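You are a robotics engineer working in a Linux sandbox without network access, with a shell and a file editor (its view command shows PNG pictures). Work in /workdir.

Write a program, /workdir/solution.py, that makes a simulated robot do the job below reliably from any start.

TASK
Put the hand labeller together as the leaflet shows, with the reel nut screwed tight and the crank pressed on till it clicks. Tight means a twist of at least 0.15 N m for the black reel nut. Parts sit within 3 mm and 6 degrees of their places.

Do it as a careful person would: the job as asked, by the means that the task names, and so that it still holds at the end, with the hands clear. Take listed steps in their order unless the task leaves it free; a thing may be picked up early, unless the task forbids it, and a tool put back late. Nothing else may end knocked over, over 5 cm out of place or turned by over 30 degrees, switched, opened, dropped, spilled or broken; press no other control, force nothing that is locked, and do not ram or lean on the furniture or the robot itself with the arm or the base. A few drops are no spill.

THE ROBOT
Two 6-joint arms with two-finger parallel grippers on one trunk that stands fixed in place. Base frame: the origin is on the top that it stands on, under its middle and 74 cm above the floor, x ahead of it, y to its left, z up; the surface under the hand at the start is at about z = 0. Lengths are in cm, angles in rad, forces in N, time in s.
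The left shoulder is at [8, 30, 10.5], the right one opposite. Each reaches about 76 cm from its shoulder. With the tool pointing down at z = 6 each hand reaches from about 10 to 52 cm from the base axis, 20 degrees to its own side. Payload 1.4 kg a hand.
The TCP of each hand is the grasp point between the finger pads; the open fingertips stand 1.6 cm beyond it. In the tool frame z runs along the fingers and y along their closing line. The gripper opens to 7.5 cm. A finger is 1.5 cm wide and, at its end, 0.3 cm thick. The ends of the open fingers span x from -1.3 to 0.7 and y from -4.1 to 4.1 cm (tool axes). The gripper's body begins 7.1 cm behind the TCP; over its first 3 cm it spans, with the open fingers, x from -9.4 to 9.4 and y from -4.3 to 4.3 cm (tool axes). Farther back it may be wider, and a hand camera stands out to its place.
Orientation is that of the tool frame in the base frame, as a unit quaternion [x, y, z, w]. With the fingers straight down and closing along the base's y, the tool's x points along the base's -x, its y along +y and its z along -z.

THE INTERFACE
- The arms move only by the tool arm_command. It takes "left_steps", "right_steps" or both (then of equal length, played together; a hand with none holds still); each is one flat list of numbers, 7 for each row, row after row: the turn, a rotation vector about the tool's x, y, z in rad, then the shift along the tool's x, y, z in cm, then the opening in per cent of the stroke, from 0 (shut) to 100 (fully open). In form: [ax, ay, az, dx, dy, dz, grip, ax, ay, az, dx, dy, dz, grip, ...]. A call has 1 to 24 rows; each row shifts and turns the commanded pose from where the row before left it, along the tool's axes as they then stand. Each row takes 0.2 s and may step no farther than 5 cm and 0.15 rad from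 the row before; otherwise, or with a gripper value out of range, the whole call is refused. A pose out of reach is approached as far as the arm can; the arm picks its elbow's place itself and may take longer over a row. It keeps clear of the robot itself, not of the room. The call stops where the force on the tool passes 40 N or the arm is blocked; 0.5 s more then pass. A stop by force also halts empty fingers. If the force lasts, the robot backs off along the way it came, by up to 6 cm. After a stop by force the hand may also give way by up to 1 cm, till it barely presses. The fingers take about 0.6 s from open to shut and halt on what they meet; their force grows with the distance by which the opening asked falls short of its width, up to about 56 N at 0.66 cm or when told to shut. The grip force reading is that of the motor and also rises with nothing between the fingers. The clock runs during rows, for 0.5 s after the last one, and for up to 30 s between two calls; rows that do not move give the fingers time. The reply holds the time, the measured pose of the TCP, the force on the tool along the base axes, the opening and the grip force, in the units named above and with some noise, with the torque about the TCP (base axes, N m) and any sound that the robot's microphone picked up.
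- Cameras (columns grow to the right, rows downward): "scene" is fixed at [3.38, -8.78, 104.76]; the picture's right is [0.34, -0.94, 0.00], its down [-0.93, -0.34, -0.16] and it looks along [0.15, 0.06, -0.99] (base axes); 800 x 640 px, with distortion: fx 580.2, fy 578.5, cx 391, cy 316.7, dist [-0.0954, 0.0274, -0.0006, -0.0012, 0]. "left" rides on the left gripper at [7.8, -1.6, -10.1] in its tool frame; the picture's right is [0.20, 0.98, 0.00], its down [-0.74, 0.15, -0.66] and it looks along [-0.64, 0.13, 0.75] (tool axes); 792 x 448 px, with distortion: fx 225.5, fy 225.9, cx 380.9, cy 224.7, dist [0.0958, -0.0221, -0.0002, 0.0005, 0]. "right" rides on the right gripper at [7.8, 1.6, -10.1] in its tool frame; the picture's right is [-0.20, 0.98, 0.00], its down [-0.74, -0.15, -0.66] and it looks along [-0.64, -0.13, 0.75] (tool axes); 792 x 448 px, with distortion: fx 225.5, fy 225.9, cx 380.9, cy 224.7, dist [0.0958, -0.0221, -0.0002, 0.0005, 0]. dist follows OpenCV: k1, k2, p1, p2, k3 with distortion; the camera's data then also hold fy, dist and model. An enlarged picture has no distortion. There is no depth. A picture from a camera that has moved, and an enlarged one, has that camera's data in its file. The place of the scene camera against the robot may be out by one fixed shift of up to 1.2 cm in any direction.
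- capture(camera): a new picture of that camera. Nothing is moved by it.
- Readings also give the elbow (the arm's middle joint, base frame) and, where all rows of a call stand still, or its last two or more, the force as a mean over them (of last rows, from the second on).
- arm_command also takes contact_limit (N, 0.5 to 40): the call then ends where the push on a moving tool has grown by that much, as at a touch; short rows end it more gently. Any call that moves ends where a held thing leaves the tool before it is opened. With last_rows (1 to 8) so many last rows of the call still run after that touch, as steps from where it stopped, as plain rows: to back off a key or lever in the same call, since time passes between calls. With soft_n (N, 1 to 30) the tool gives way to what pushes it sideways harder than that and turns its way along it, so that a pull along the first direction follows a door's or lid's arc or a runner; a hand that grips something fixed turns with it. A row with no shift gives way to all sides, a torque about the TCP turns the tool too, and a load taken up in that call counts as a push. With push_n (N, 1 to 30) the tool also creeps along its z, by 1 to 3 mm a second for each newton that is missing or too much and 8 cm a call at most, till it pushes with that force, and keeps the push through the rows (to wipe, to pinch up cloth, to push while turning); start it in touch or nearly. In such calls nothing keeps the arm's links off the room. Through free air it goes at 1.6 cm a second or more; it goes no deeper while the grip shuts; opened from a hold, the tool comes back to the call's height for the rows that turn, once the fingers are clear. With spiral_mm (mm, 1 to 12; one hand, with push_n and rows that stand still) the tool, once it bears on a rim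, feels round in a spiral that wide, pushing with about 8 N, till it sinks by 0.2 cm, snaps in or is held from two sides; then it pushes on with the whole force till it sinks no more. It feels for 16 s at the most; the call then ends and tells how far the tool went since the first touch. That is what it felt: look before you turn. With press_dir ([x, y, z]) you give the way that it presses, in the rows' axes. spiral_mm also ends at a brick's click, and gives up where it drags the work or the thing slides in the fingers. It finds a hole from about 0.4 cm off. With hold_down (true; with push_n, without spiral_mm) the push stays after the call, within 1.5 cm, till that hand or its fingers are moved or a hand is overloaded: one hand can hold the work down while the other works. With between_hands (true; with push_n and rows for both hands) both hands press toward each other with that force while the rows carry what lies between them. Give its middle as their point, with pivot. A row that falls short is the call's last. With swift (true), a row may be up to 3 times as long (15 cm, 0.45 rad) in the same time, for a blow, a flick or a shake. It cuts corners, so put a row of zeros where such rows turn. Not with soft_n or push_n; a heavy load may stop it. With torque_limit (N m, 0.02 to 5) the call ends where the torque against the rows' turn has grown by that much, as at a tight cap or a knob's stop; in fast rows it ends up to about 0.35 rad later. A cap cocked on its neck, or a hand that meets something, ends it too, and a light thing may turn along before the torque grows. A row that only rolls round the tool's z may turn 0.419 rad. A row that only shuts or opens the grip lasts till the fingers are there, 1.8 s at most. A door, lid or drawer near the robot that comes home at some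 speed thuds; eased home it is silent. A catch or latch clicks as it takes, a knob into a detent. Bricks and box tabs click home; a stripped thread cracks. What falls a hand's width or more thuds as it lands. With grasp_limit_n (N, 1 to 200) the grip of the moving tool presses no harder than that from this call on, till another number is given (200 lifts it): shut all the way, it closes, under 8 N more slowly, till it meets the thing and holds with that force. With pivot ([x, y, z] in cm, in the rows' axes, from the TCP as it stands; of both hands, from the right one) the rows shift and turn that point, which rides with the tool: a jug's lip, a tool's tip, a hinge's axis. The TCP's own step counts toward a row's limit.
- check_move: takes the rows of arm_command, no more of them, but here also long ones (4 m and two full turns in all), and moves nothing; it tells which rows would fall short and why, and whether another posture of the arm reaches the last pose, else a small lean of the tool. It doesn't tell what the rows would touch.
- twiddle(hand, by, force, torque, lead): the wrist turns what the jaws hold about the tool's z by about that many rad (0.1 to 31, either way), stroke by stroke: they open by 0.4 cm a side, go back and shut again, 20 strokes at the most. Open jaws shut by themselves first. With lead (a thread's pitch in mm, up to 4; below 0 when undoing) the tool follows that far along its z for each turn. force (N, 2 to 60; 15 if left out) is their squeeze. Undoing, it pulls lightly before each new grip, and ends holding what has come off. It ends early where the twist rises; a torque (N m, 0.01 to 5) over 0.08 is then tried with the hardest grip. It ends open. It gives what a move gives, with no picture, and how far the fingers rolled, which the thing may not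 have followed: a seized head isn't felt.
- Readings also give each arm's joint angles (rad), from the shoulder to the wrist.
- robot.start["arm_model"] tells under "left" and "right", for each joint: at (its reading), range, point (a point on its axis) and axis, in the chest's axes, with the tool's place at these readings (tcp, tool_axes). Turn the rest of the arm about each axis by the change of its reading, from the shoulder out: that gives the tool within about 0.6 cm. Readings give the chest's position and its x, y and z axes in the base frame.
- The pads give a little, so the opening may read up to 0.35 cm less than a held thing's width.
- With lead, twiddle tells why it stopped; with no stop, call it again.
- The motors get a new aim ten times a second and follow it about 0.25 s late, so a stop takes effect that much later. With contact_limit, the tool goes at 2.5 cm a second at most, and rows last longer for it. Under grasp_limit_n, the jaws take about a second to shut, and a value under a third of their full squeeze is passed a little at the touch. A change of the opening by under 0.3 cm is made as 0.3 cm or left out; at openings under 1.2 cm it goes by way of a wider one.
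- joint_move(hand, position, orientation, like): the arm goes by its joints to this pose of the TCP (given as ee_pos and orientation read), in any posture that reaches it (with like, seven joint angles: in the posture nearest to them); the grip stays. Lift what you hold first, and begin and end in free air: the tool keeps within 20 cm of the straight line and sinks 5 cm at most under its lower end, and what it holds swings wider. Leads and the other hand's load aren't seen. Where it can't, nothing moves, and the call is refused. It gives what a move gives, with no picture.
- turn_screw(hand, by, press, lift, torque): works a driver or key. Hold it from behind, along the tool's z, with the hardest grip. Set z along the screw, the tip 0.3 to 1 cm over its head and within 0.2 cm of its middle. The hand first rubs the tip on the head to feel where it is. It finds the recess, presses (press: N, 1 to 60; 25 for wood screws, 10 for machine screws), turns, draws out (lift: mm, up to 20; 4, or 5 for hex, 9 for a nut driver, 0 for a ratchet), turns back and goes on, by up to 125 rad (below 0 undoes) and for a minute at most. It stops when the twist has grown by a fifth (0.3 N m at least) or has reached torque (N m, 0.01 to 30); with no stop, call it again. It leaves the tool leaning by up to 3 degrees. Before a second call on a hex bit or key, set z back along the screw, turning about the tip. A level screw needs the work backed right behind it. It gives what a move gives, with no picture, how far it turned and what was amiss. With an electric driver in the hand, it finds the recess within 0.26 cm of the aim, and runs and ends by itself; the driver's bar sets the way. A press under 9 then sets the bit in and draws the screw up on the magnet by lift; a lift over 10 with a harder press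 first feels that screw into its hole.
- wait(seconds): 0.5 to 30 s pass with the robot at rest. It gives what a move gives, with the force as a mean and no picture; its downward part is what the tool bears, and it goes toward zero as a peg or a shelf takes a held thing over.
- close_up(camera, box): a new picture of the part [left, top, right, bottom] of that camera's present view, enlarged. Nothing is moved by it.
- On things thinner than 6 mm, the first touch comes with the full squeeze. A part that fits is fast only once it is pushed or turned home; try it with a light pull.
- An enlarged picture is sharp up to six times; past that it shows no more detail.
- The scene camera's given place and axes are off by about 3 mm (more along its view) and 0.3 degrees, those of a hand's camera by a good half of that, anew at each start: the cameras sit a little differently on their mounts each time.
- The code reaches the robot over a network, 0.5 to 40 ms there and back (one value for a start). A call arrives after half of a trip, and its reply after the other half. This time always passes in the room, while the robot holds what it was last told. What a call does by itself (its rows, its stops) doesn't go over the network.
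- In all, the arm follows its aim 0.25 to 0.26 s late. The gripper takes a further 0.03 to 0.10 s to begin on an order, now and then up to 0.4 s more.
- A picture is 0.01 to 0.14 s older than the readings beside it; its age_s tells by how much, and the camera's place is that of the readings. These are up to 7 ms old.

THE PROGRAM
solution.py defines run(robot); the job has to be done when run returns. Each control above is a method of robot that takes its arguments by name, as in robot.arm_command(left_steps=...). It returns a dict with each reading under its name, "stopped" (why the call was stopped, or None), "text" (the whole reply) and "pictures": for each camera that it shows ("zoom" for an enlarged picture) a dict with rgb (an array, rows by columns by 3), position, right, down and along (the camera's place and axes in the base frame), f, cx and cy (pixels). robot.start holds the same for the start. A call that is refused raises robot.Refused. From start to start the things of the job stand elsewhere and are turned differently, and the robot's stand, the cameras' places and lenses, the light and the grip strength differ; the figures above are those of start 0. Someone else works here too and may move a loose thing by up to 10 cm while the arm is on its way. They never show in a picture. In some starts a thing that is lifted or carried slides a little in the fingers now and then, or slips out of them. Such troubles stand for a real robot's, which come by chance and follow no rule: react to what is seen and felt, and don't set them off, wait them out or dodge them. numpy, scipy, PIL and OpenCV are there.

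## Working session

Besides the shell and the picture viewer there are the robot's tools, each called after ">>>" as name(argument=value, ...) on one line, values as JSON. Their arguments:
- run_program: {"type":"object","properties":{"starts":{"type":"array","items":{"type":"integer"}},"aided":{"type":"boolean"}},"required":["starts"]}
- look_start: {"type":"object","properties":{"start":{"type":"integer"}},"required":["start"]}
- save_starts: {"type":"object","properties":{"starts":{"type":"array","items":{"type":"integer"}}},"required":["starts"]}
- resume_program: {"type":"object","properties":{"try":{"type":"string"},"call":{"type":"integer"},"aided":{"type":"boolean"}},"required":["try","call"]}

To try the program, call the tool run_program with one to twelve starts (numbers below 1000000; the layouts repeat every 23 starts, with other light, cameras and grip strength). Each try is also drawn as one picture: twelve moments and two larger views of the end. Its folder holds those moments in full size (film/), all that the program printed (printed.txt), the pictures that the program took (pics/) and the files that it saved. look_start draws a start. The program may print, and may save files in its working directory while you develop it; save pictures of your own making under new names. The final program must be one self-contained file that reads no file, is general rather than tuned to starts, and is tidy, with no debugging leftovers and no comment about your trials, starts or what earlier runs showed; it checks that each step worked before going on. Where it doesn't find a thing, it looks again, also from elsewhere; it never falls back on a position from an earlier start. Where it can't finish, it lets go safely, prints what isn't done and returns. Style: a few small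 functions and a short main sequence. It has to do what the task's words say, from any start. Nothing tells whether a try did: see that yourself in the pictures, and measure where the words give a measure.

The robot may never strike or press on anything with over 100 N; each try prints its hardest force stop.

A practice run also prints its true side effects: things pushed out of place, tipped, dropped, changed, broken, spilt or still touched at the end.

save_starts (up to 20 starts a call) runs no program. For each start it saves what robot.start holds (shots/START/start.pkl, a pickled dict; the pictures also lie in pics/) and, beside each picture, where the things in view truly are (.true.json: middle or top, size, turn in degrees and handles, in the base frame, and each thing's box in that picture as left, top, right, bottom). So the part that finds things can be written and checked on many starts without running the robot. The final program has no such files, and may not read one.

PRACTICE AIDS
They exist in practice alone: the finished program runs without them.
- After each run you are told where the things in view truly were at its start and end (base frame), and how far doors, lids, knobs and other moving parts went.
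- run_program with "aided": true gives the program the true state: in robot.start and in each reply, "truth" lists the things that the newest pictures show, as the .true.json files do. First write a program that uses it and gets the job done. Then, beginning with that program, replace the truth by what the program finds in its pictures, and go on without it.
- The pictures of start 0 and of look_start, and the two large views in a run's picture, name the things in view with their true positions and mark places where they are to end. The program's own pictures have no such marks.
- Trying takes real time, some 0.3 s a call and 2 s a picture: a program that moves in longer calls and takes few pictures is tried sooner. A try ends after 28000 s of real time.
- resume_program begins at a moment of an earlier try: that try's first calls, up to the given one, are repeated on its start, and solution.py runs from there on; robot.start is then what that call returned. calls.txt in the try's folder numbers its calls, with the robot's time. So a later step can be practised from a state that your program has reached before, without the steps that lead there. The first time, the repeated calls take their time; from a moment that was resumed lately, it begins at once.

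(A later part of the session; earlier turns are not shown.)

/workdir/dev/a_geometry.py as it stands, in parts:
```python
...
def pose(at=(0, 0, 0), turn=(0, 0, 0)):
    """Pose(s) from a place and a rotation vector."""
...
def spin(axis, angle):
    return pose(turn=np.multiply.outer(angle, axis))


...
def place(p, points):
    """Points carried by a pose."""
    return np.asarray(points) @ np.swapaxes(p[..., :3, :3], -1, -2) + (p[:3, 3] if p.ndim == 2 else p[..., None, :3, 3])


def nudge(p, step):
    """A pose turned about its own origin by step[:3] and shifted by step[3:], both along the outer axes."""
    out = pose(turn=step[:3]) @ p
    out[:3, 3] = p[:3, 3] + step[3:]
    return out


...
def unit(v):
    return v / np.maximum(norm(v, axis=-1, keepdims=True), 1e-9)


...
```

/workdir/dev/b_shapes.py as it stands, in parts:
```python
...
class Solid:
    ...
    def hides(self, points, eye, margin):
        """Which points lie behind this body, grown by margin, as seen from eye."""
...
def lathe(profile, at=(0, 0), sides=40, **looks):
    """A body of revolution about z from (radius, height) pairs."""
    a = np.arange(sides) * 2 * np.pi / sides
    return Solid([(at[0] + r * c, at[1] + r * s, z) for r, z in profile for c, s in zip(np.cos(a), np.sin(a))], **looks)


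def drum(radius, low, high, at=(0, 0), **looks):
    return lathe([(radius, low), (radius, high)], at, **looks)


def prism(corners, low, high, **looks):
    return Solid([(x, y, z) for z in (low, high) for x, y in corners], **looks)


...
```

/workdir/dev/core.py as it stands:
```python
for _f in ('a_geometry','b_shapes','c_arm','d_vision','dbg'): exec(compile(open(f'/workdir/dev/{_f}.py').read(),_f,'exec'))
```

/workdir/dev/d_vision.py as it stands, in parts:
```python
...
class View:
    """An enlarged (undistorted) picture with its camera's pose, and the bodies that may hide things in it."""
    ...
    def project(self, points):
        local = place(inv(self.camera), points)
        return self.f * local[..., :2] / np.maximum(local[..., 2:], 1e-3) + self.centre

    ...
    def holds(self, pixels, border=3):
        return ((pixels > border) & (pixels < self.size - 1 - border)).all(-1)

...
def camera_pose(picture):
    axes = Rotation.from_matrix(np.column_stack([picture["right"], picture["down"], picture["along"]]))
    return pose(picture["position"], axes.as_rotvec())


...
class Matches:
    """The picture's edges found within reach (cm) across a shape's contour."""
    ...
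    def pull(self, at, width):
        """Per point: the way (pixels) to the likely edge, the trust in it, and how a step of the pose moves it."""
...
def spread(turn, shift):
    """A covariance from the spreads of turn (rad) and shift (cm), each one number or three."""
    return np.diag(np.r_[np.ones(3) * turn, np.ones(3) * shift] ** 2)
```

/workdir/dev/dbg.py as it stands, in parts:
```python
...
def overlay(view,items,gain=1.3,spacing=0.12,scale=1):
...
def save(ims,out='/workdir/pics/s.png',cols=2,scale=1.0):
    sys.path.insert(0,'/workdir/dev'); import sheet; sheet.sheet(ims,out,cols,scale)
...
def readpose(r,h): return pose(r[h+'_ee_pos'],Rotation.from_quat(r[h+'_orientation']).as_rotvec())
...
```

View /workdir/pics/s.png

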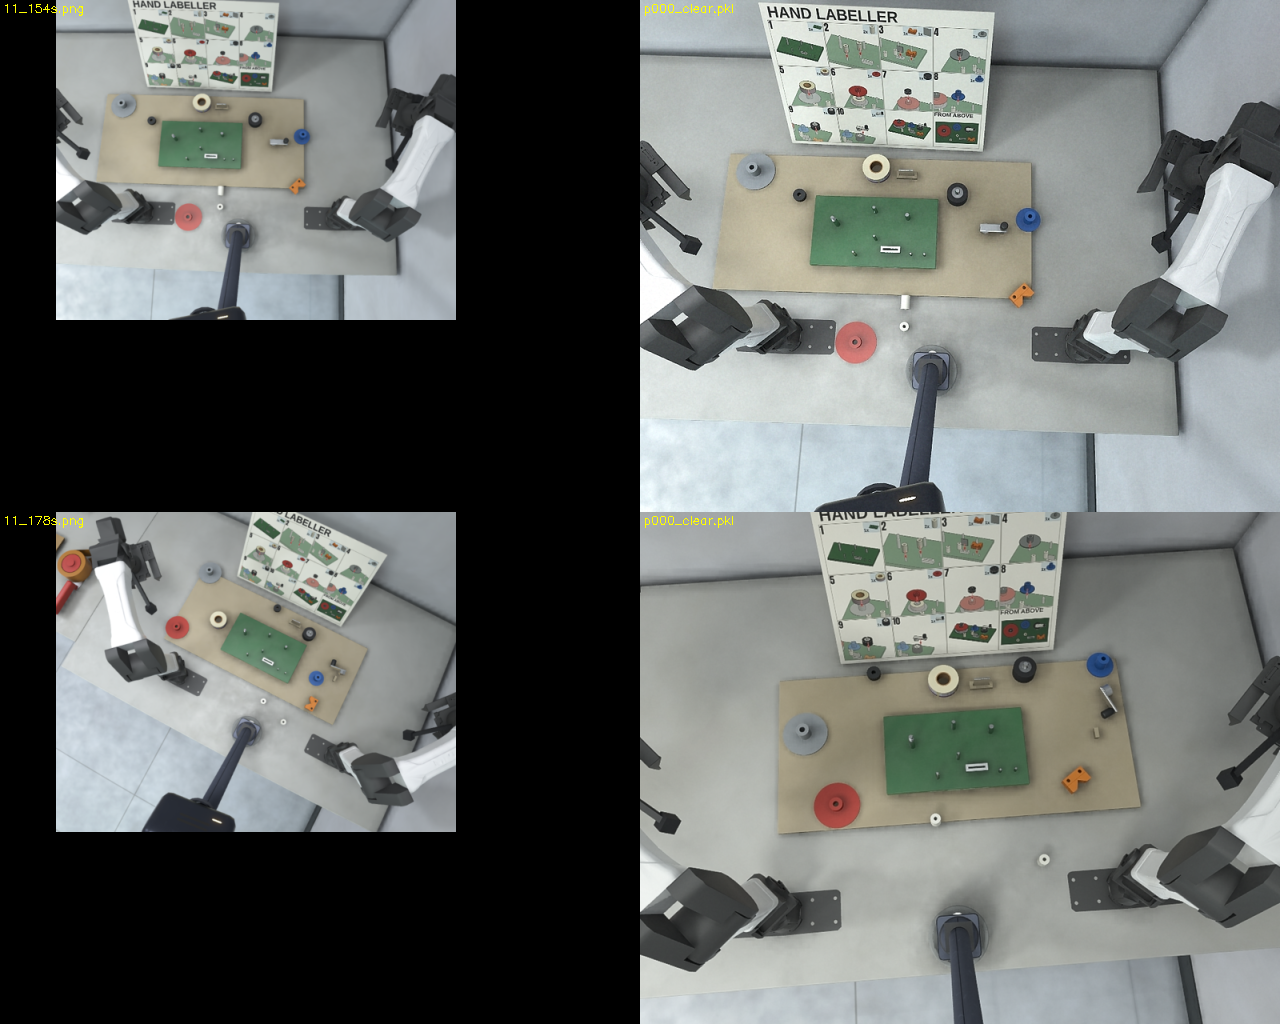

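```bash
cd /workdir; cat > dev/ba.py <<'EOF'
exec(open('/workdir/dev/core.py').read())
_S=Solid
class _Pts:
    def __init__(s,points,**k): s.points=np.array(points,float)
def points_of(fn,p):
    global Solid
    Solid=_Pts
    try: return [s.points for s in fn(**p)]
    finally: Solid=_S
def bundle(fn,p,free,groups,reaches=(0.15,0.1,0.08,0.06),spacing=0.2,psig=0.1):
    """groups: list of dict(views, at, prior, cov)"""
    p=dict(p); p0=dict(p)
    for reach in reaches:
        shape=fn(**p); P0=points_of(fn,p); off=np.cumsum([0]+[len(a) for a in P0]); P0=np.vstack(P0)
        D=np.stack([(np.vstack(points_of(fn,{**p,k:p[k]+1e-3}))-P0)/1e-3 for k in free],-1)
        H=np.eye(len(free))/psig**2; b=np.array([p0[k]-p[k] for k in free])/psig**2; sc=[]
        for g in groups:
            F=fit(g['views'],shape,g['prior'],g['cov'],[reach],start=g['at'],spacing=spacing); g['at']=F.at; g['score']=F.score; sc.append(F.score)
            A=np.zeros((6+len(free),)*2); c=np.zeros(6+len(free)); A[:6,:6]=inv(g['cov']); c[:6]=A[:6,:6]@gap(F.at,g['prior'])
            for v in g['views']:
                m=Matches(v,shape,F.at,reach,spacing); own,ends,share=v.last
                if not len(own): continue
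                miss,trust,J=m.pull(F.at,1.5)
                dP=D[off[own]+ends[:,0]]*(1-share)[:,None,None]+D[off[own]+ends[:,1]]*share[:,None,None]
                J=np.hstack([J,np.einsum('ni,nik->nk',J[:,3:]@F.at[:3,:3],dP)])
                W=J.T*(0.1*trust*m.weights/(1.5*m.stride)**2); A+=W@J; c+=W@miss
            K=A[6:,:6]@inv(A[:6,:6]); H+=A[6:,6:]-K@A[:6,6:]; b+=c[6:]-K@c[:6]
        d=np.linalg.solve(H,b)
        for k,x in zip(free,d): p[k]+=x
        sd=np.sqrt(np.diag(inv(H)))
    print('score',np.mean(sc).round(3),np.min(sc).round(2),' '.join(f'{k}={p[k]:.3f}'+(f'±{s:.2f}' if s>0.01 else '') for k,s in zip(free,sd)))
    return p
def multi(views,shape,prior,cov,reaches,n=12,spacing=0.6,seed=0,k=0.4):
    rng=np.random.default_rng(seed); L=np.linalg.cholesky(cov)
    return max((fit(views,shape,prior,cov,reaches,start=nudge(prior,L@rng.normal(size=6)*k*(i>0)),spacing=spacing) for i in range(n)),key=lambda f:f.score)
def truthpose(t):
    return pose([*t['centre'][:2],t['foot_top_z'][0]],[0,0,t['yaw']*DEG])
def mount_of(start,h): return inv(readpose(start,h))@camera_pose(start['pictures'][h])
EOF
cat > /tmp/a.py <<'EOF'
exec(open('/workdir/dev/ba.py').read())
ims=[]
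for h,f,y in (('right','runs/005_start2/p030*',-3.755),('left','runs/005_start2/p014*',3.755)):
  for run in ('runs/005_start2','runs/005_start9'):
    st=ld(run+'/start.pkl'); M=mount_of(st,h); print(fmt(M))
    d=[ld(f) for f in sorted(glob.glob(run+'/p0*base*'))]; d=[x for x in d if x['cam']==h][::2]
    v=View(d[0]['pic'],M); v.image=np.median([x['pic']['rgb'] for x in d],axis=0).astype(np.float32)
    xs,zs=np.meshgrid(np.linspace(-4,4,320),np.linspace(-9,3,480))
    u=v.project(np.stack([xs,np.full_like(xs,y),zs],-1)).astype(np.float32)
    im=np.clip(cv2.remap(v.image,u,None,cv2.INTER_CUBIC)*2.2,0,255).astype(np.uint8)
    im[::40,::4]=(255,255,0); im[::4,::40]=(255,255,0); im[360,:]=(255,0,0); im[:,160]=(255,0,0)
    ims.append(im)
save(ims,cols=4)
EOF
python3 /tmp/a.py
```

```text
[  7.87   1.57 -10.19] [-29.5 -36.3  96.9]
[  7.86   1.56 -10.22] [-29.5 -36.2  96.9]
[  7.72  -1.57 -10.1 ] [-34.3 -28.   74.7]
[  7.71  -1.61 -10.13] [-34.3 -27.9  74.8]
```

View /workdir/pics/s.png

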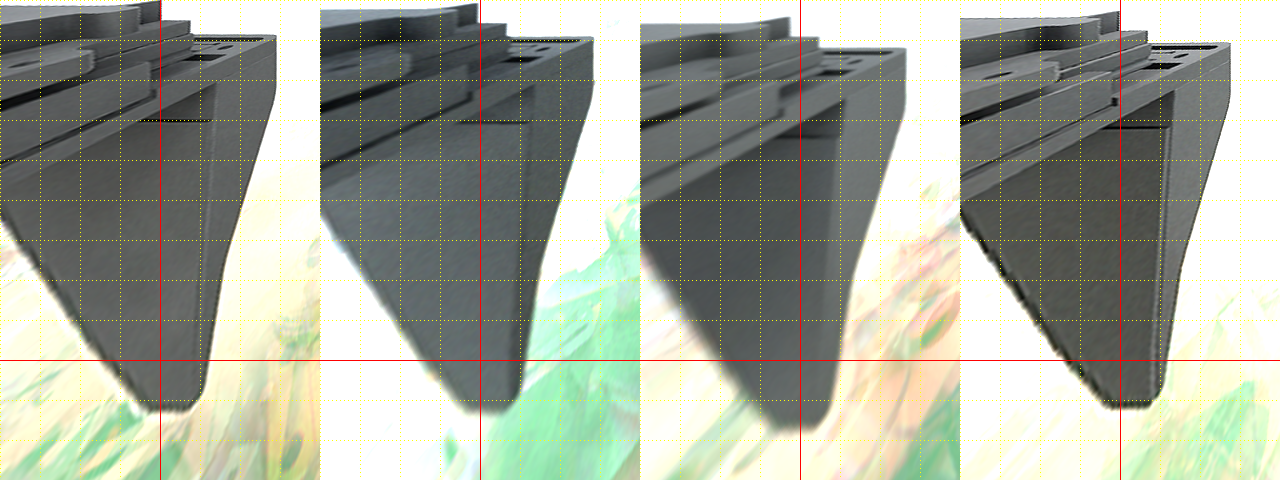

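```bash
cd /workdir; cat >> dev/ba.py <<'EOF'
def rough_hand(w):
    out=[box((-9,1.8),(-4.6,4.6),(-16,-6.5))]
    for s in (1,-1):
        out.append(Solid([(x,s*(w/2+y),z) for x,y,z in [(-.5,0,1.6),(.8,0,1.6),(-.5,.3,1.6),(.8,.3,1.6),(1.1,0,-7),(-6.5,0,-7),(1.1,2.2,-6.5),(-6.5,2.2,-6.5)]]))
    return out
EOF
cat > /tmp/b.py <<'EOF'
exec(open('/workdir/dev/ba.py').read())
def base(t=1.2,rr=0.12,L=13,W=7.5,sx=0,sy=4.2,sr=.4,st=4.5,stip=.3,dx=6.8,dy=3,dr=.5,dt=3.8,dtip=.4,ax=.4,ay=-1.8,bx=-3.6,by=-5.2,ar=.3,at=4.3,atip=.2,n1=7.8,n2=10.6,ny=-4.85,nr=.3,nt=2.5,ntip=.2,rx=-7.8,ry=1.2,r1=.48,z1=5.3,r2=.38,z2=6.9,rtip=.3,hx=3.6,hy=-4,ha=2,hb=.64,hz=2.2,ia=1.57,ib=.2,c=.3):
    def pin(r,top,xy,tip,low=t): return lathe([(r,low),(r,top-c),(tip,top)],xy,sides=24)
    return [box((-L,L),(-W,W),(0,t),rr,weight=0.5),pin(sr,st,(sx,sy),stip),pin(dr,dt,(dx,dy),dtip),pin(ar,at,(ax,ay),atip),pin(ar,at,(bx,by),atip),pin(nr,nt,(n1,ny),ntip),pin(nr,nt,(n2,ny),ntip),
 drum(r1,t,z1,(rx,ry)),pin(r2,z2,(rx,ry),rtip,z1),box((hx-ha,hx+ha),(hy-hb,hy+hb),(t,hz)),box((hx-ia,hx+ia),(hy-ib,hy+ib),(t+.1,hz))]
import inspect
p={k:v.default for k,v in inspect.signature(base).parameters.items()}
shape=base(); groups=[]; HAND=rough_hand(7.5)
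for run in ('runs/005_start2','runs/005_start9','runs/005_start7'):
    Bt=truthpose(ld(run+'/truth.pkl')[0]); fs=sorted(glob.glob(run+'/p*_base*.pkl'))
    vs=[View(ld(f)['pic']) for f in fs if 's_base' in f]
    F=multi(vs,shape,Bt,spread(0.01,1.0),[1.5,0.5,0.15]); print('scene',F.score,gap(Bt,F.at))
    groups.append(dict(views=vs,at=F.at,prior=Bt,cov=spread(0.01,1.0),cam='scene',run=run,true=Bt))
    fs=[f for f in fs if 's_base' not in f]; last={}
    for a,b in zip(fs[::2],fs[1::2]):
        a,b=ld(a),ld(b); h=a['cam']; R=readpose(a['read'],h)
        vs=[View(x['pic'],screens=[(HAND,R,0.25)]) for x in (a,b)]
        F=multi(vs[:1],shape,last.get(h,Bt),spread(0.07,1.5),[2,1,0.4],n=20 if h not in last else 4)
        F=fit(vs,shape,Bt,spread(0.08,1.5),[0.3,0.15],start=F.at)
        if F.score>0.5: last[h]=F.at
        groups.append(dict(views=vs,at=F.at,prior=Bt,cov=spread(0.08,1.5),cam=h,run=run,true=Bt,read=R,score=F.score))
        for v in vs: v.slopes={}
print([round(g.get('score',0),2) for g in groups])
good=[g for g in groups if g.get('score',1)>0.45]
free=[k for k in p if k not in('L','W')]
p=bundle(base,p,free,good,reaches=(0.2,0.15,0.12),spacing=0.3,psig=0.2)
p=bundle(base,p,free,good,reaches=(0.1,0.08),spacing=0.3,psig=0.2)
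pickle.dump([{k:v for k,v in g.items() if k!='views'} for g in good],open('dev/basegroups.pkl','wb'))
shape=base(**p)
save([overlay(good[i]['views'][1],[(shape,good[i]['at'])],1.1) for i in (3,8,20,25)])
EOF
time python3 /tmp/b.py
```

```text
scene 0.7289160025260977 [-0.     0.007 -0.006 -1.233  0.077  0.964]
scene 0.6972415631491766 [ 0.     0.006 -0.001 -1.075  0.379  0.8  ]
scene 0.6964724719709229 [-0.003 -0.001  0.006  0.054  0.503  0.697]
[0, np.float64(0.6), np.float64(0.59), np.float64(0.56), np.float64(0.59), np.float64(0.57), np.float64(0.56), np.float64(0.54), np.float64(0.58), np.float64(0.62), np.float64(0.56), np.float64(0.62), np.float64(0.52), np.float64(0.58), np.float64(0.65), np.float64(0.64), np.float64(0.67), np.float64(0.64), np.float64(0.69), np.float64(0.64), np.float64(0.63), np.float64(0.63), np.float64(0.64), np.float64(0.66), np.float64(0.65), np.float64(0.65), np.float64(0.67), np.float64(0.7), np.float64(0.66), 0, np.float64(0.65), np.float64(0.62), np.float64(0.65), np.float64(0.61), np.float64(0.63), np.float64(0.65), np.float64(0.58), np.float64(0.61), np.float64(0.63), np.float64(0.68), np.float64(0.61), np.float64(0.61), np.float64(0.67), np.float64(0.73), np.float64(0.59), np.float64(0.61), np.float64(0.4), np.float64(0.59), np.float64(0.42), np.float64(0.65), np.float64(0.6), np.float64(0.47), np.float64(0.45), np.float64(0.63), np.float64(0.55), np.float64(0.6), np.float64(0.59), np.float64(0.58), 0, np.float64(0.66), np.float64(0.59), np.float64(0.65), np.float64(0.6), np.float64(0.64), np.float64(0.52), np.float64(0.59), np.float64(0.59), np.float64(0.66), np.float64(0.62), np.float64(0.68), np.float64(0.57), np.float64(0.63), np.float64(0.61), np.float64(0.63), np.float64(0.63), np.float64(0.63), np.float64(0.66), np.float64(0.67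), np.float64(0.7), np.float64(0.72), np.float64(0.69), np.float64(0.5), np.float64(0.59), np.float64(0.6), np.float64(0.62), np.float64(0.62), np.float64(0.6)]
score 0.644 0.47 t=1.203±0.02 rr=0.154±0.02 sx=-0.004 sy=4.194 sr=0.403 st=4.513±0.02 stip=0.285 dx=6.799 dy=2.991 dr=0.503 dt=3.900±0.02 dtip=0.390 ax=0.398 ay=-1.816 bx=-3.604 by=-5.222 ar=0.297 at=4.401±0.02 atip=0.177 n1=7.802 n2=10.607±0.01 ny=-4.821 nr=0.305 nt=2.489±0.02 ntip=0.184 rx=-7.803 ry=1.184 r1=0.489 z1=5.247±0.02 r2=0.392 z2=6.809±0.03 rtip=0.239±0.01 hx=3.599 hy=-4.019 ha=1.994 hb=0.644 hz=2.266±0.02 ia=1.545±0.01 ib=0.192 c=0.370±0.02
score 0.648 0.47 t=1.204±0.02 rr=0.154±0.02 sx=-0.003 sy=4.193 sr=0.402 st=4.514±0.02 stip=0.285 dx=6.801 dy=2.990 dr=0.503 dt=3.912±0.02 dtip=0.385 ax=0.399 ay=-1.818 bx=-3.603 by=-5.223 ar=0.297 at=4.403±0.02 atip=0.177 n1=7.802 n2=10.606±0.01 ny=-4.822 nr=0.305 nt=2.494±0.02 ntip=0.181 rx=-7.802 ry=1.184 r1=0.490 z1=5.180±0.02 r2=0.394 z2=6.747±0.03 rtip=0.248±0.01 hx=3.600 hy=-4.021 ha=1.994 hb=0.644 hz=2.267±0.02 ia=1.544±0.01 ib=0.192 c=0.352±0.02
real	0m22.502s
user	0m29.624s
sys	0m2.313s
```

View /workdir/pics/s.png

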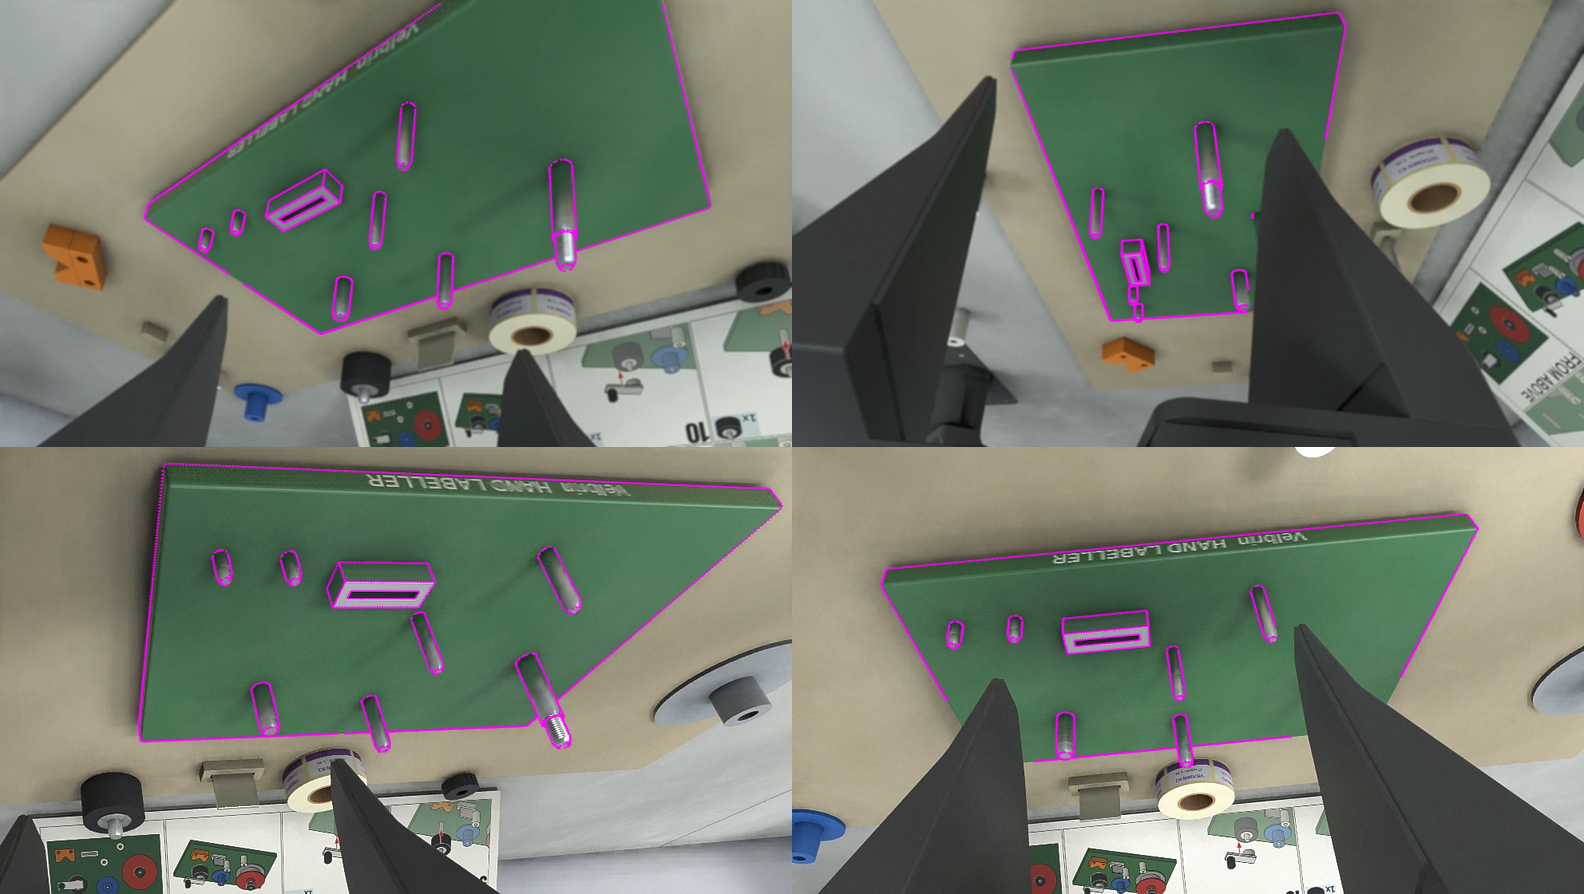

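```bash
cd /workdir; cat > /tmp/c.py <<'EOF'
exec(open('/workdir/dev/ba.py').read())
G=ld('dev/basegroups.pkl'); ims=[]
for run in ('runs/005_start2','runs/005_start9','runs/005_start7'):
    fs=[f for f in sorted(glob.glob(run+'/p*_base*.pkl')) if 's_base' not in f]
    for f in fs[1::2]:
        d=ld(f); R=readpose(d['read'],d['cam'])
        g=[g for g in G if g['run']==run and 'read' in g and np.allclose(g['read'],R)]
        if not g: continue
        g=g[0]; v=View(d['pic']); eye=place(inv(g['at']),v.camera[:3,3])
        for k,(c,top) in enumerate([((-7.8,1.2),6.9),((6.8,3),3.9)]):
            e=eye-[*c,top-.5]; el=np.degrees(np.arctan2(e[2],norm(e[:2]))); side=unit(np.cross(Z,e))
            xs,zs=np.meshgrid(np.linspace(-1,1,160),np.linspace(top+.6,top-2.9,280))
            u=v.project(place(g['at'],np.array([*c,0])+xs[...,None]*side+zs[...,None]*Z)).astype(np.float32)
            if not v.holds(u).all(): continue
            if any(s.hides(place(inv(R)@g['at'],np.array([[*c,top],[*c,top-2]])),place(inv(R),v.camera[:3,3]),0.3).any() for s in rough_hand(7.5)): continue
            im=np.clip(cv2.remap(v.image,u,None,cv2.INTER_CUBIC)*1.2,0,255).astype(np.uint8)
            im[48::40,::5]=(255,255,0)
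            ims.append((k,el*norm(e),im,el))
out=[]
for k in (0,1):
    s=sorted([i for i in ims if i[0]==k],key=lambda i:i[1])[:7]; print([round(i[3]) for i in s]); out+=[i[2] for i in s]
save(out,cols=7,scale=1.3)
EOF
python3 /tmp/c.py; cd runs; python3 ../dev/sheet.py $(ls 005_start2/p*_nest_* | sed -n '2p;4p') $(ls 005_start9/p*_crank_* | sed -n '2p;4p;6p') $(ls 005_start2/p*_crank_* | sed -n '2p;4p') $(ls 005_start9/p*_nut_* | sed -n '4p') $(ls 005_start9/p*_plate_* | sed -n '2p;6p') $(ls 005_start9/p*_cover_* | sed -n '4p') $(ls 005_start9/p*_roller5_* | sed -n '4p') -c 4 -k 440 -s 0.9 -o /workdir/pics/s2.png
```

```text
[37, 19, 26, 33, 33, 22, 27]
[30, 24, 27, 35, 31, 41, 34]ls: cannot access '005_start9/p*_cover_*': No such file or directory
```

View /workdir/pics/s.png

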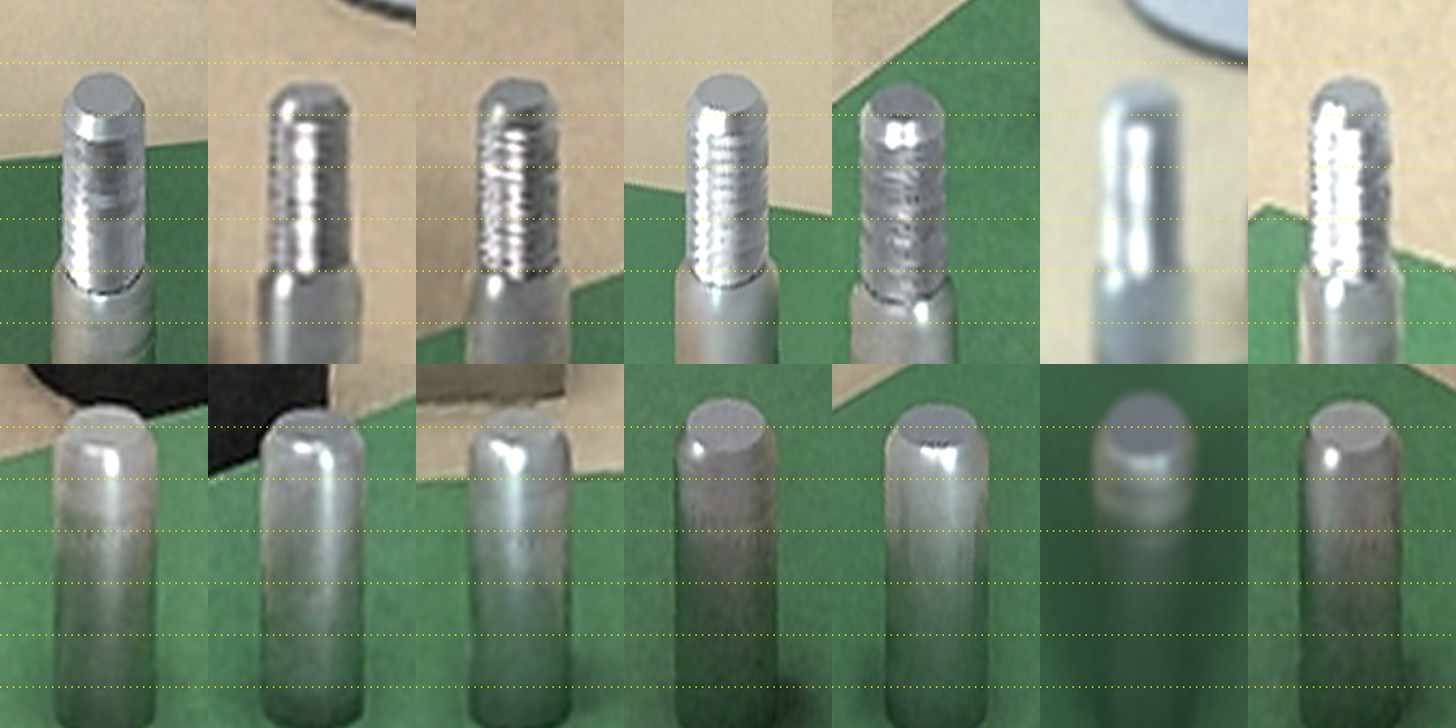

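View /workdir/pics/s2.png

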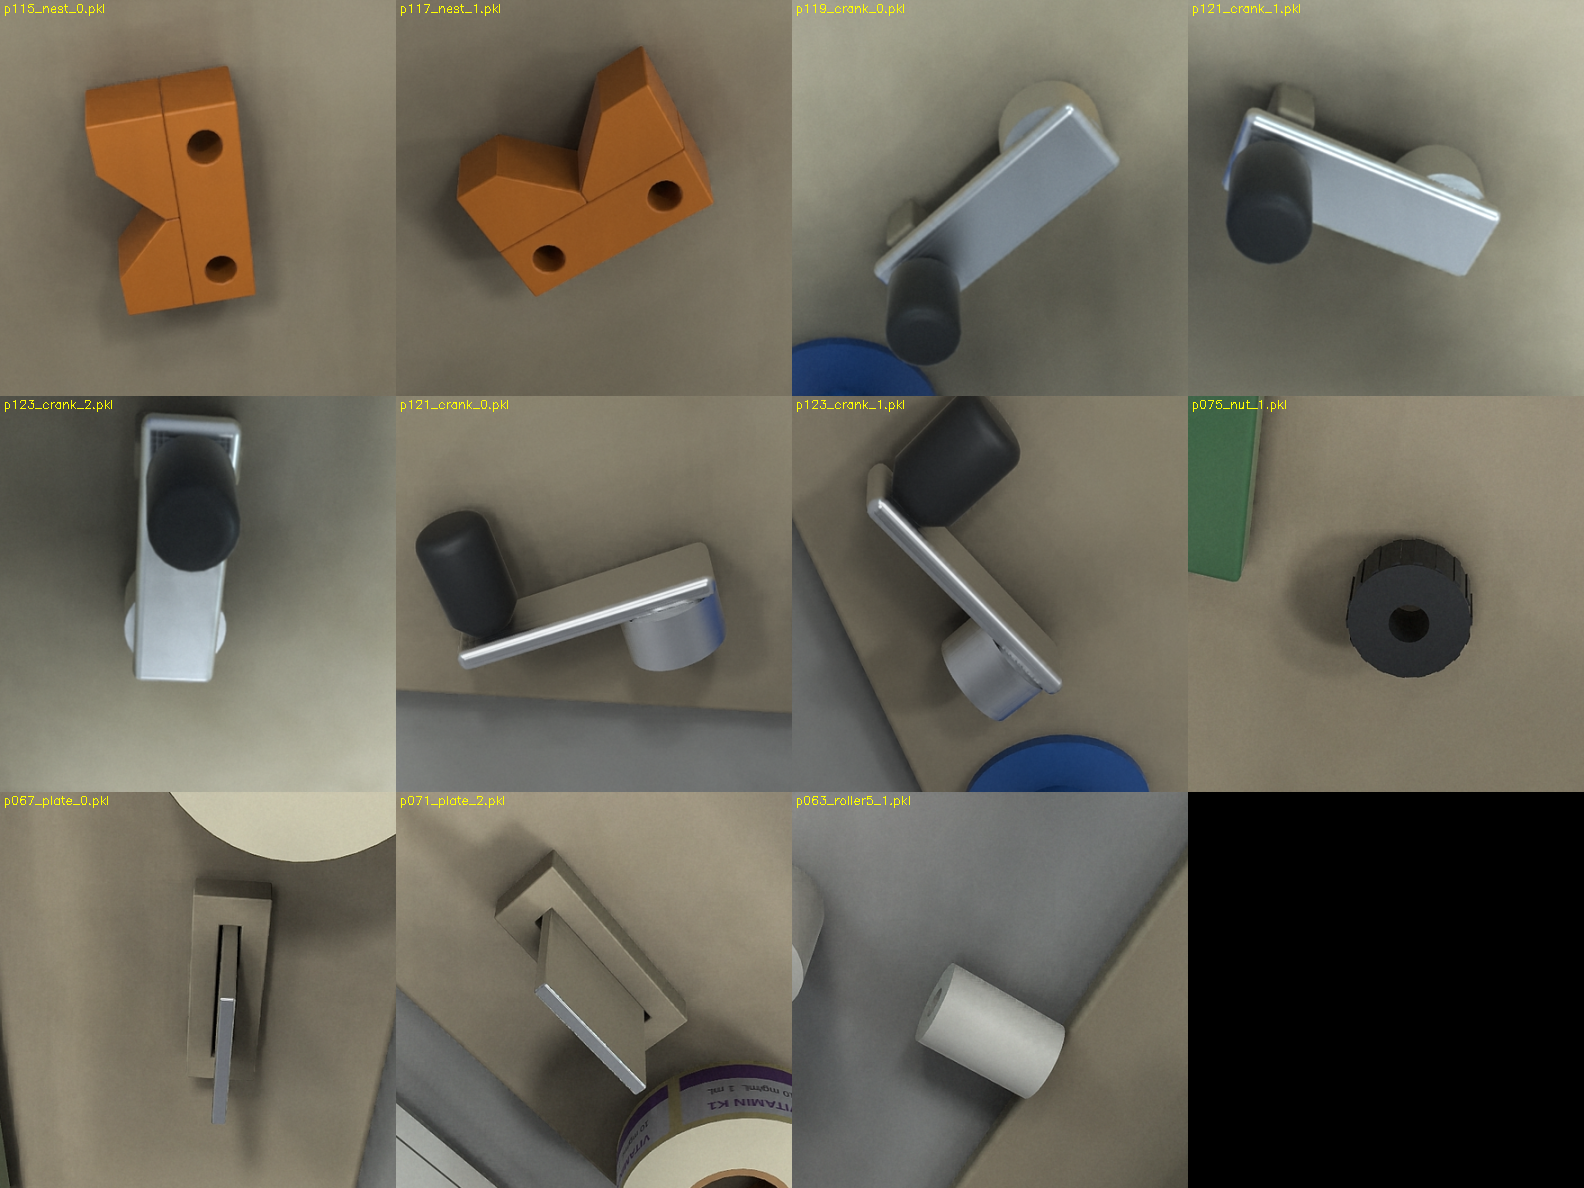

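```bash
cd /workdir; cat > /tmp/d.py <<'EOF'
exec(open('/workdir/dev/ba.py').read())
import inspect
def flanged(R,t,r,h,b): return [drum(R,0,t),drum(r,t,h),drum(b,0,h)]
def hub(R=4.2,t=.25,r=1.15,h=2.6,b=.53): return flanged(R,t,r,h,b)
def cover(R=4.2,t=.25,r=1.2,h=1.4,b=.53): return flanged(R,t,r,h,b)
def spool(R=2.6,t=.25,r=1.1,h=2.9,b=.43): return flanged(R,t,r,h,b)
def roll(R=2.9,h=2.2,c=1.42,b=1.25): return [drum(R,0,h),drum(c,0,h),drum(b,0,h)]
def roller(R=.88,h=2.8,b=.33): return [drum(R,0,h),drum(b,0,h)]
def nut(R=1.27,h=1.3,b=.41): return [drum(R,0,h),drum(b,0,h)]
def drum_(R=2.2,h=2.7,c=1.15,h2=2.8,r=.45,top=4.0,tip=.33): return [drum(R,0,h),drum(c,0,h2),lathe([(r,h2),(r,top-.3),(tip,top)])]
def nest(a=2.2,y0=-1.45,y1=-.05,y2=1.45,h=1.6,hx=1.4,hy=-.75,b=.34,v=.15,e=1.25):
    return [box((-a,a),(y0,y1),(0,h))]+[prism([(0,y1),(0,v),(s*e,y2),(s*a,y2),(s*a,y1)],0,h) for s in(1,-1)]+[drum(b,0,h,(s*hx,hy)) for s in (1,-1)]
def plate(a=1.5,t=.15,h=3.4,A=2.1,B=.7,H=.9,ia=1.6,ib=.25): return [box((-a,a),(-t,t),(0,h)),box((-A,A),(-B,B),(0,H)),box((-ia,ia),(-ib,ib),(0,H))]
def crank(R=1.08,h=1.3,t=1.75,x0=-.75,x1=4.6,w=.75,rr=.15,kx=3.8,kr=.8,kt=4.0,kb=1.8,c=.3,b=.48):
    a=np.linspace(0,np.pi/2,4)
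    return [drum(R,0,h),box((x0,x1),(-w,w),(h,t),rr),lathe([(kr-c+c*np.sin(x),z+s*c*(np.cos(x)-1)) for x in a for z,s in((kt,1),(kb,-1))],(kx,0)),drum(b,0,h)]
FN=dict(hub=hub,cover=cover,spool=spool,roll=roll,roller=roller,nut=nut,drum=drum_,nest=nest,plate=plate,crank=crank)
FIX=dict(hub='R',cover='R',spool='R',roll='R',roller='h',nut='h',drum='R',nest='a',plate='h',crank='kt')
G=ld('dev/basegroups.pkl'); HAND=rough_hand(7.5); ims=[]
for name in sys.argv[1:]:
    fn=FN[name]; p={k:v.default for k,v in inspect.signature(fn).parameters.items()}; shape=fn(); groups=[]
    for run in ('runs/005_start2','runs/005_start9','runs/005_start7'):
        for i,t in enumerate(ld(run+'/truth.pkl')):
            if t['name'].split()[-1]!=name: continue
            tag=name+(str(i) if name=='roller' else '')
            if name=='crank': cands=[pose(t['centre'],[0,0,t['yaw']*DEG])@spin(X,s*t['tilt']*DEG)@pose([-1.75,0,-2]) for s in (1,-1)]
            elif t['tilt']>2: continue
            else: cands=[truthpose(t)]
            for f in sorted(glob.glob(f'{run}/p*_{tag}_?.pkl'))[1::2]+glob.glob(f'{run}/p*_s_{tag}.pkl'):
                d=ld(f); h=d['cam']; gs=[g for g in G if g['run']==run and g['cam']==h]
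                if h=='scene': C=gs[0]['true']@inv(gs[0]['at']); sc=[]; cov=spread(0.015,0.3)
                else:
                    R=readpose(d['read'],h); g=min(gs,key=lambda g:norm(gap(g['read'],R)*[10,10,10,1,1,1])); C=g['true']@inv(g['at']); sc=[(HAND,C@R,0.25)]; cov=spread(0.04,0.7)
                if name=='crank': cov=cov*2
                v=View(d['pic'],C@camera_pose(d['pic']),sc)
                F=max((multi([v],shape,c,cov,[0.8,0.4,0.15],n=10,spacing=0.3,k=0.8) for c in cands),key=lambda f:f.score)
                if F.score>0.45: groups.append(dict(views=[v],at=F.at,prior=F.at,cov=cov))
    print(name,len(groups),end=' ')
    p=bundle(fn,p,[k for k in p if k!=FIX[name]],groups,reaches=(0.3,0.25,0.2,0.15,0.1,0.08,0.06),spacing=0.15,psig=0.2)
    print('   ',[round(float(g['score']),2) for g in groups])
    for g in groups[:2]:
        im=overlay(g['views'][0],[(fn(**p),g['at'])],1.1); u=g['views'][0].project(g['at'][:3,3]+[0,0,1]).astype(int); x=np.clip(u[0]-200,0,im.shape[1]-400); y=np.clip(u[1]-200,0,im.shape[0]-400); ims.append(im[y:y+400,x:x+400])
save(ims,cols=4)
EOF
time python3 /tmp/d.py hub cover spool roll roller nut drum nest plate crank
```

```text
hub 10 score 0.74 0.7 t=0.286±0.02 r=1.200 h=2.598±0.02 b=0.527
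    [0.73, 0.77, 0.7, 0.79, 0.73, 0.77, 0.75, 0.71, 0.71, 0.75]
cover 9 score 0.795 0.73 t=0.262±0.02 r=1.199 h=1.381±0.02 b=0.527
    [0.73, 0.78, 0.81, 0.8, 0.81, 0.77, 0.81, 0.81, 0.82]
spool 11 score 0.789 0.73 t=0.287±0.01 r=1.102 h=2.900±0.02 b=0.431
    [0.8, 0.82, 0.76, 0.81, 0.79, 0.78, 0.81, 0.81, 0.78, 0.73, 0.78]
roll 10 score 0.816 0.8 h=2.058±0.02 c=1.450 b=1.249
    [0.82, 0.82, 0.81, 0.82, 0.82, 0.82, 0.82, 0.82, 0.8, 0.82]
roller 17 score 0.813 0.68 R=0.896 b=0.328
    [0.81, 0.79, 0.82, 0.85, 0.86, 0.79, 0.84, 0.85, 0.85, 0.81, 0.77, 0.68, 0.82, 0.82, 0.81, 0.81, 0.83]
nut 11 score 0.607 0.56 R=1.298 b=0.428
    [0.56, 0.58, 0.63, 0.59, 0.58, 0.62, 0.63, 0.62, 0.6, 0.65, 0.62]
drum 11 score 0.799 0.77 h=2.616±0.02 c=1.206 h2=2.723±0.02 r=0.510 top=3.939±0.03 tip=0.382
    [0.79, 0.79, 0.81, 0.79, 0.77, 0.78, 0.79, 0.82, 0.82, 0.81, 0.83]
nest 9 score 0.793 0.76 y0=-1.466±0.08 y1=-0.046±0.08 y2=1.423±0.08 h=1.564±0.02 hx=1.405 hy=-0.777±0.08 b=0.351 v=0.213±0.08 e=1.213±0.01
    [0.83, 0.82, 0.78, 0.79, 0.79, 0.78, 0.81, 0.76, 0.78]
plate 11 score 0.68 0.52 a=1.484 t=0.138 A=2.179 B=0.789 H=0.786±0.01 ia=1.605±0.01 ib=0.242
    [0.67, 0.68, 0.65, 0.69, 0.52, 0.71, 0.75, 0.69, 0.68, 0.68, 0.76]
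crank 11 score 0.634 0.46 R=1.102 h=1.210 t=1.705±0.01 x0=-0.909±0.02 x1=4.586±0.02 w=0.823 rr=0.166±0.03 kx=3.793±0.02 kr=0.780 kb=1.805±0.03 c=0.285±0.03 b=0.531±0.02
    [0.62, 0.69, 0.7, 0.65, 0.57, 0.46, 0.5, 0.58, 0.73, 0.7, 0.76]
real	0m16.719s
user	0m16.374s
sys	0m0.434s
```

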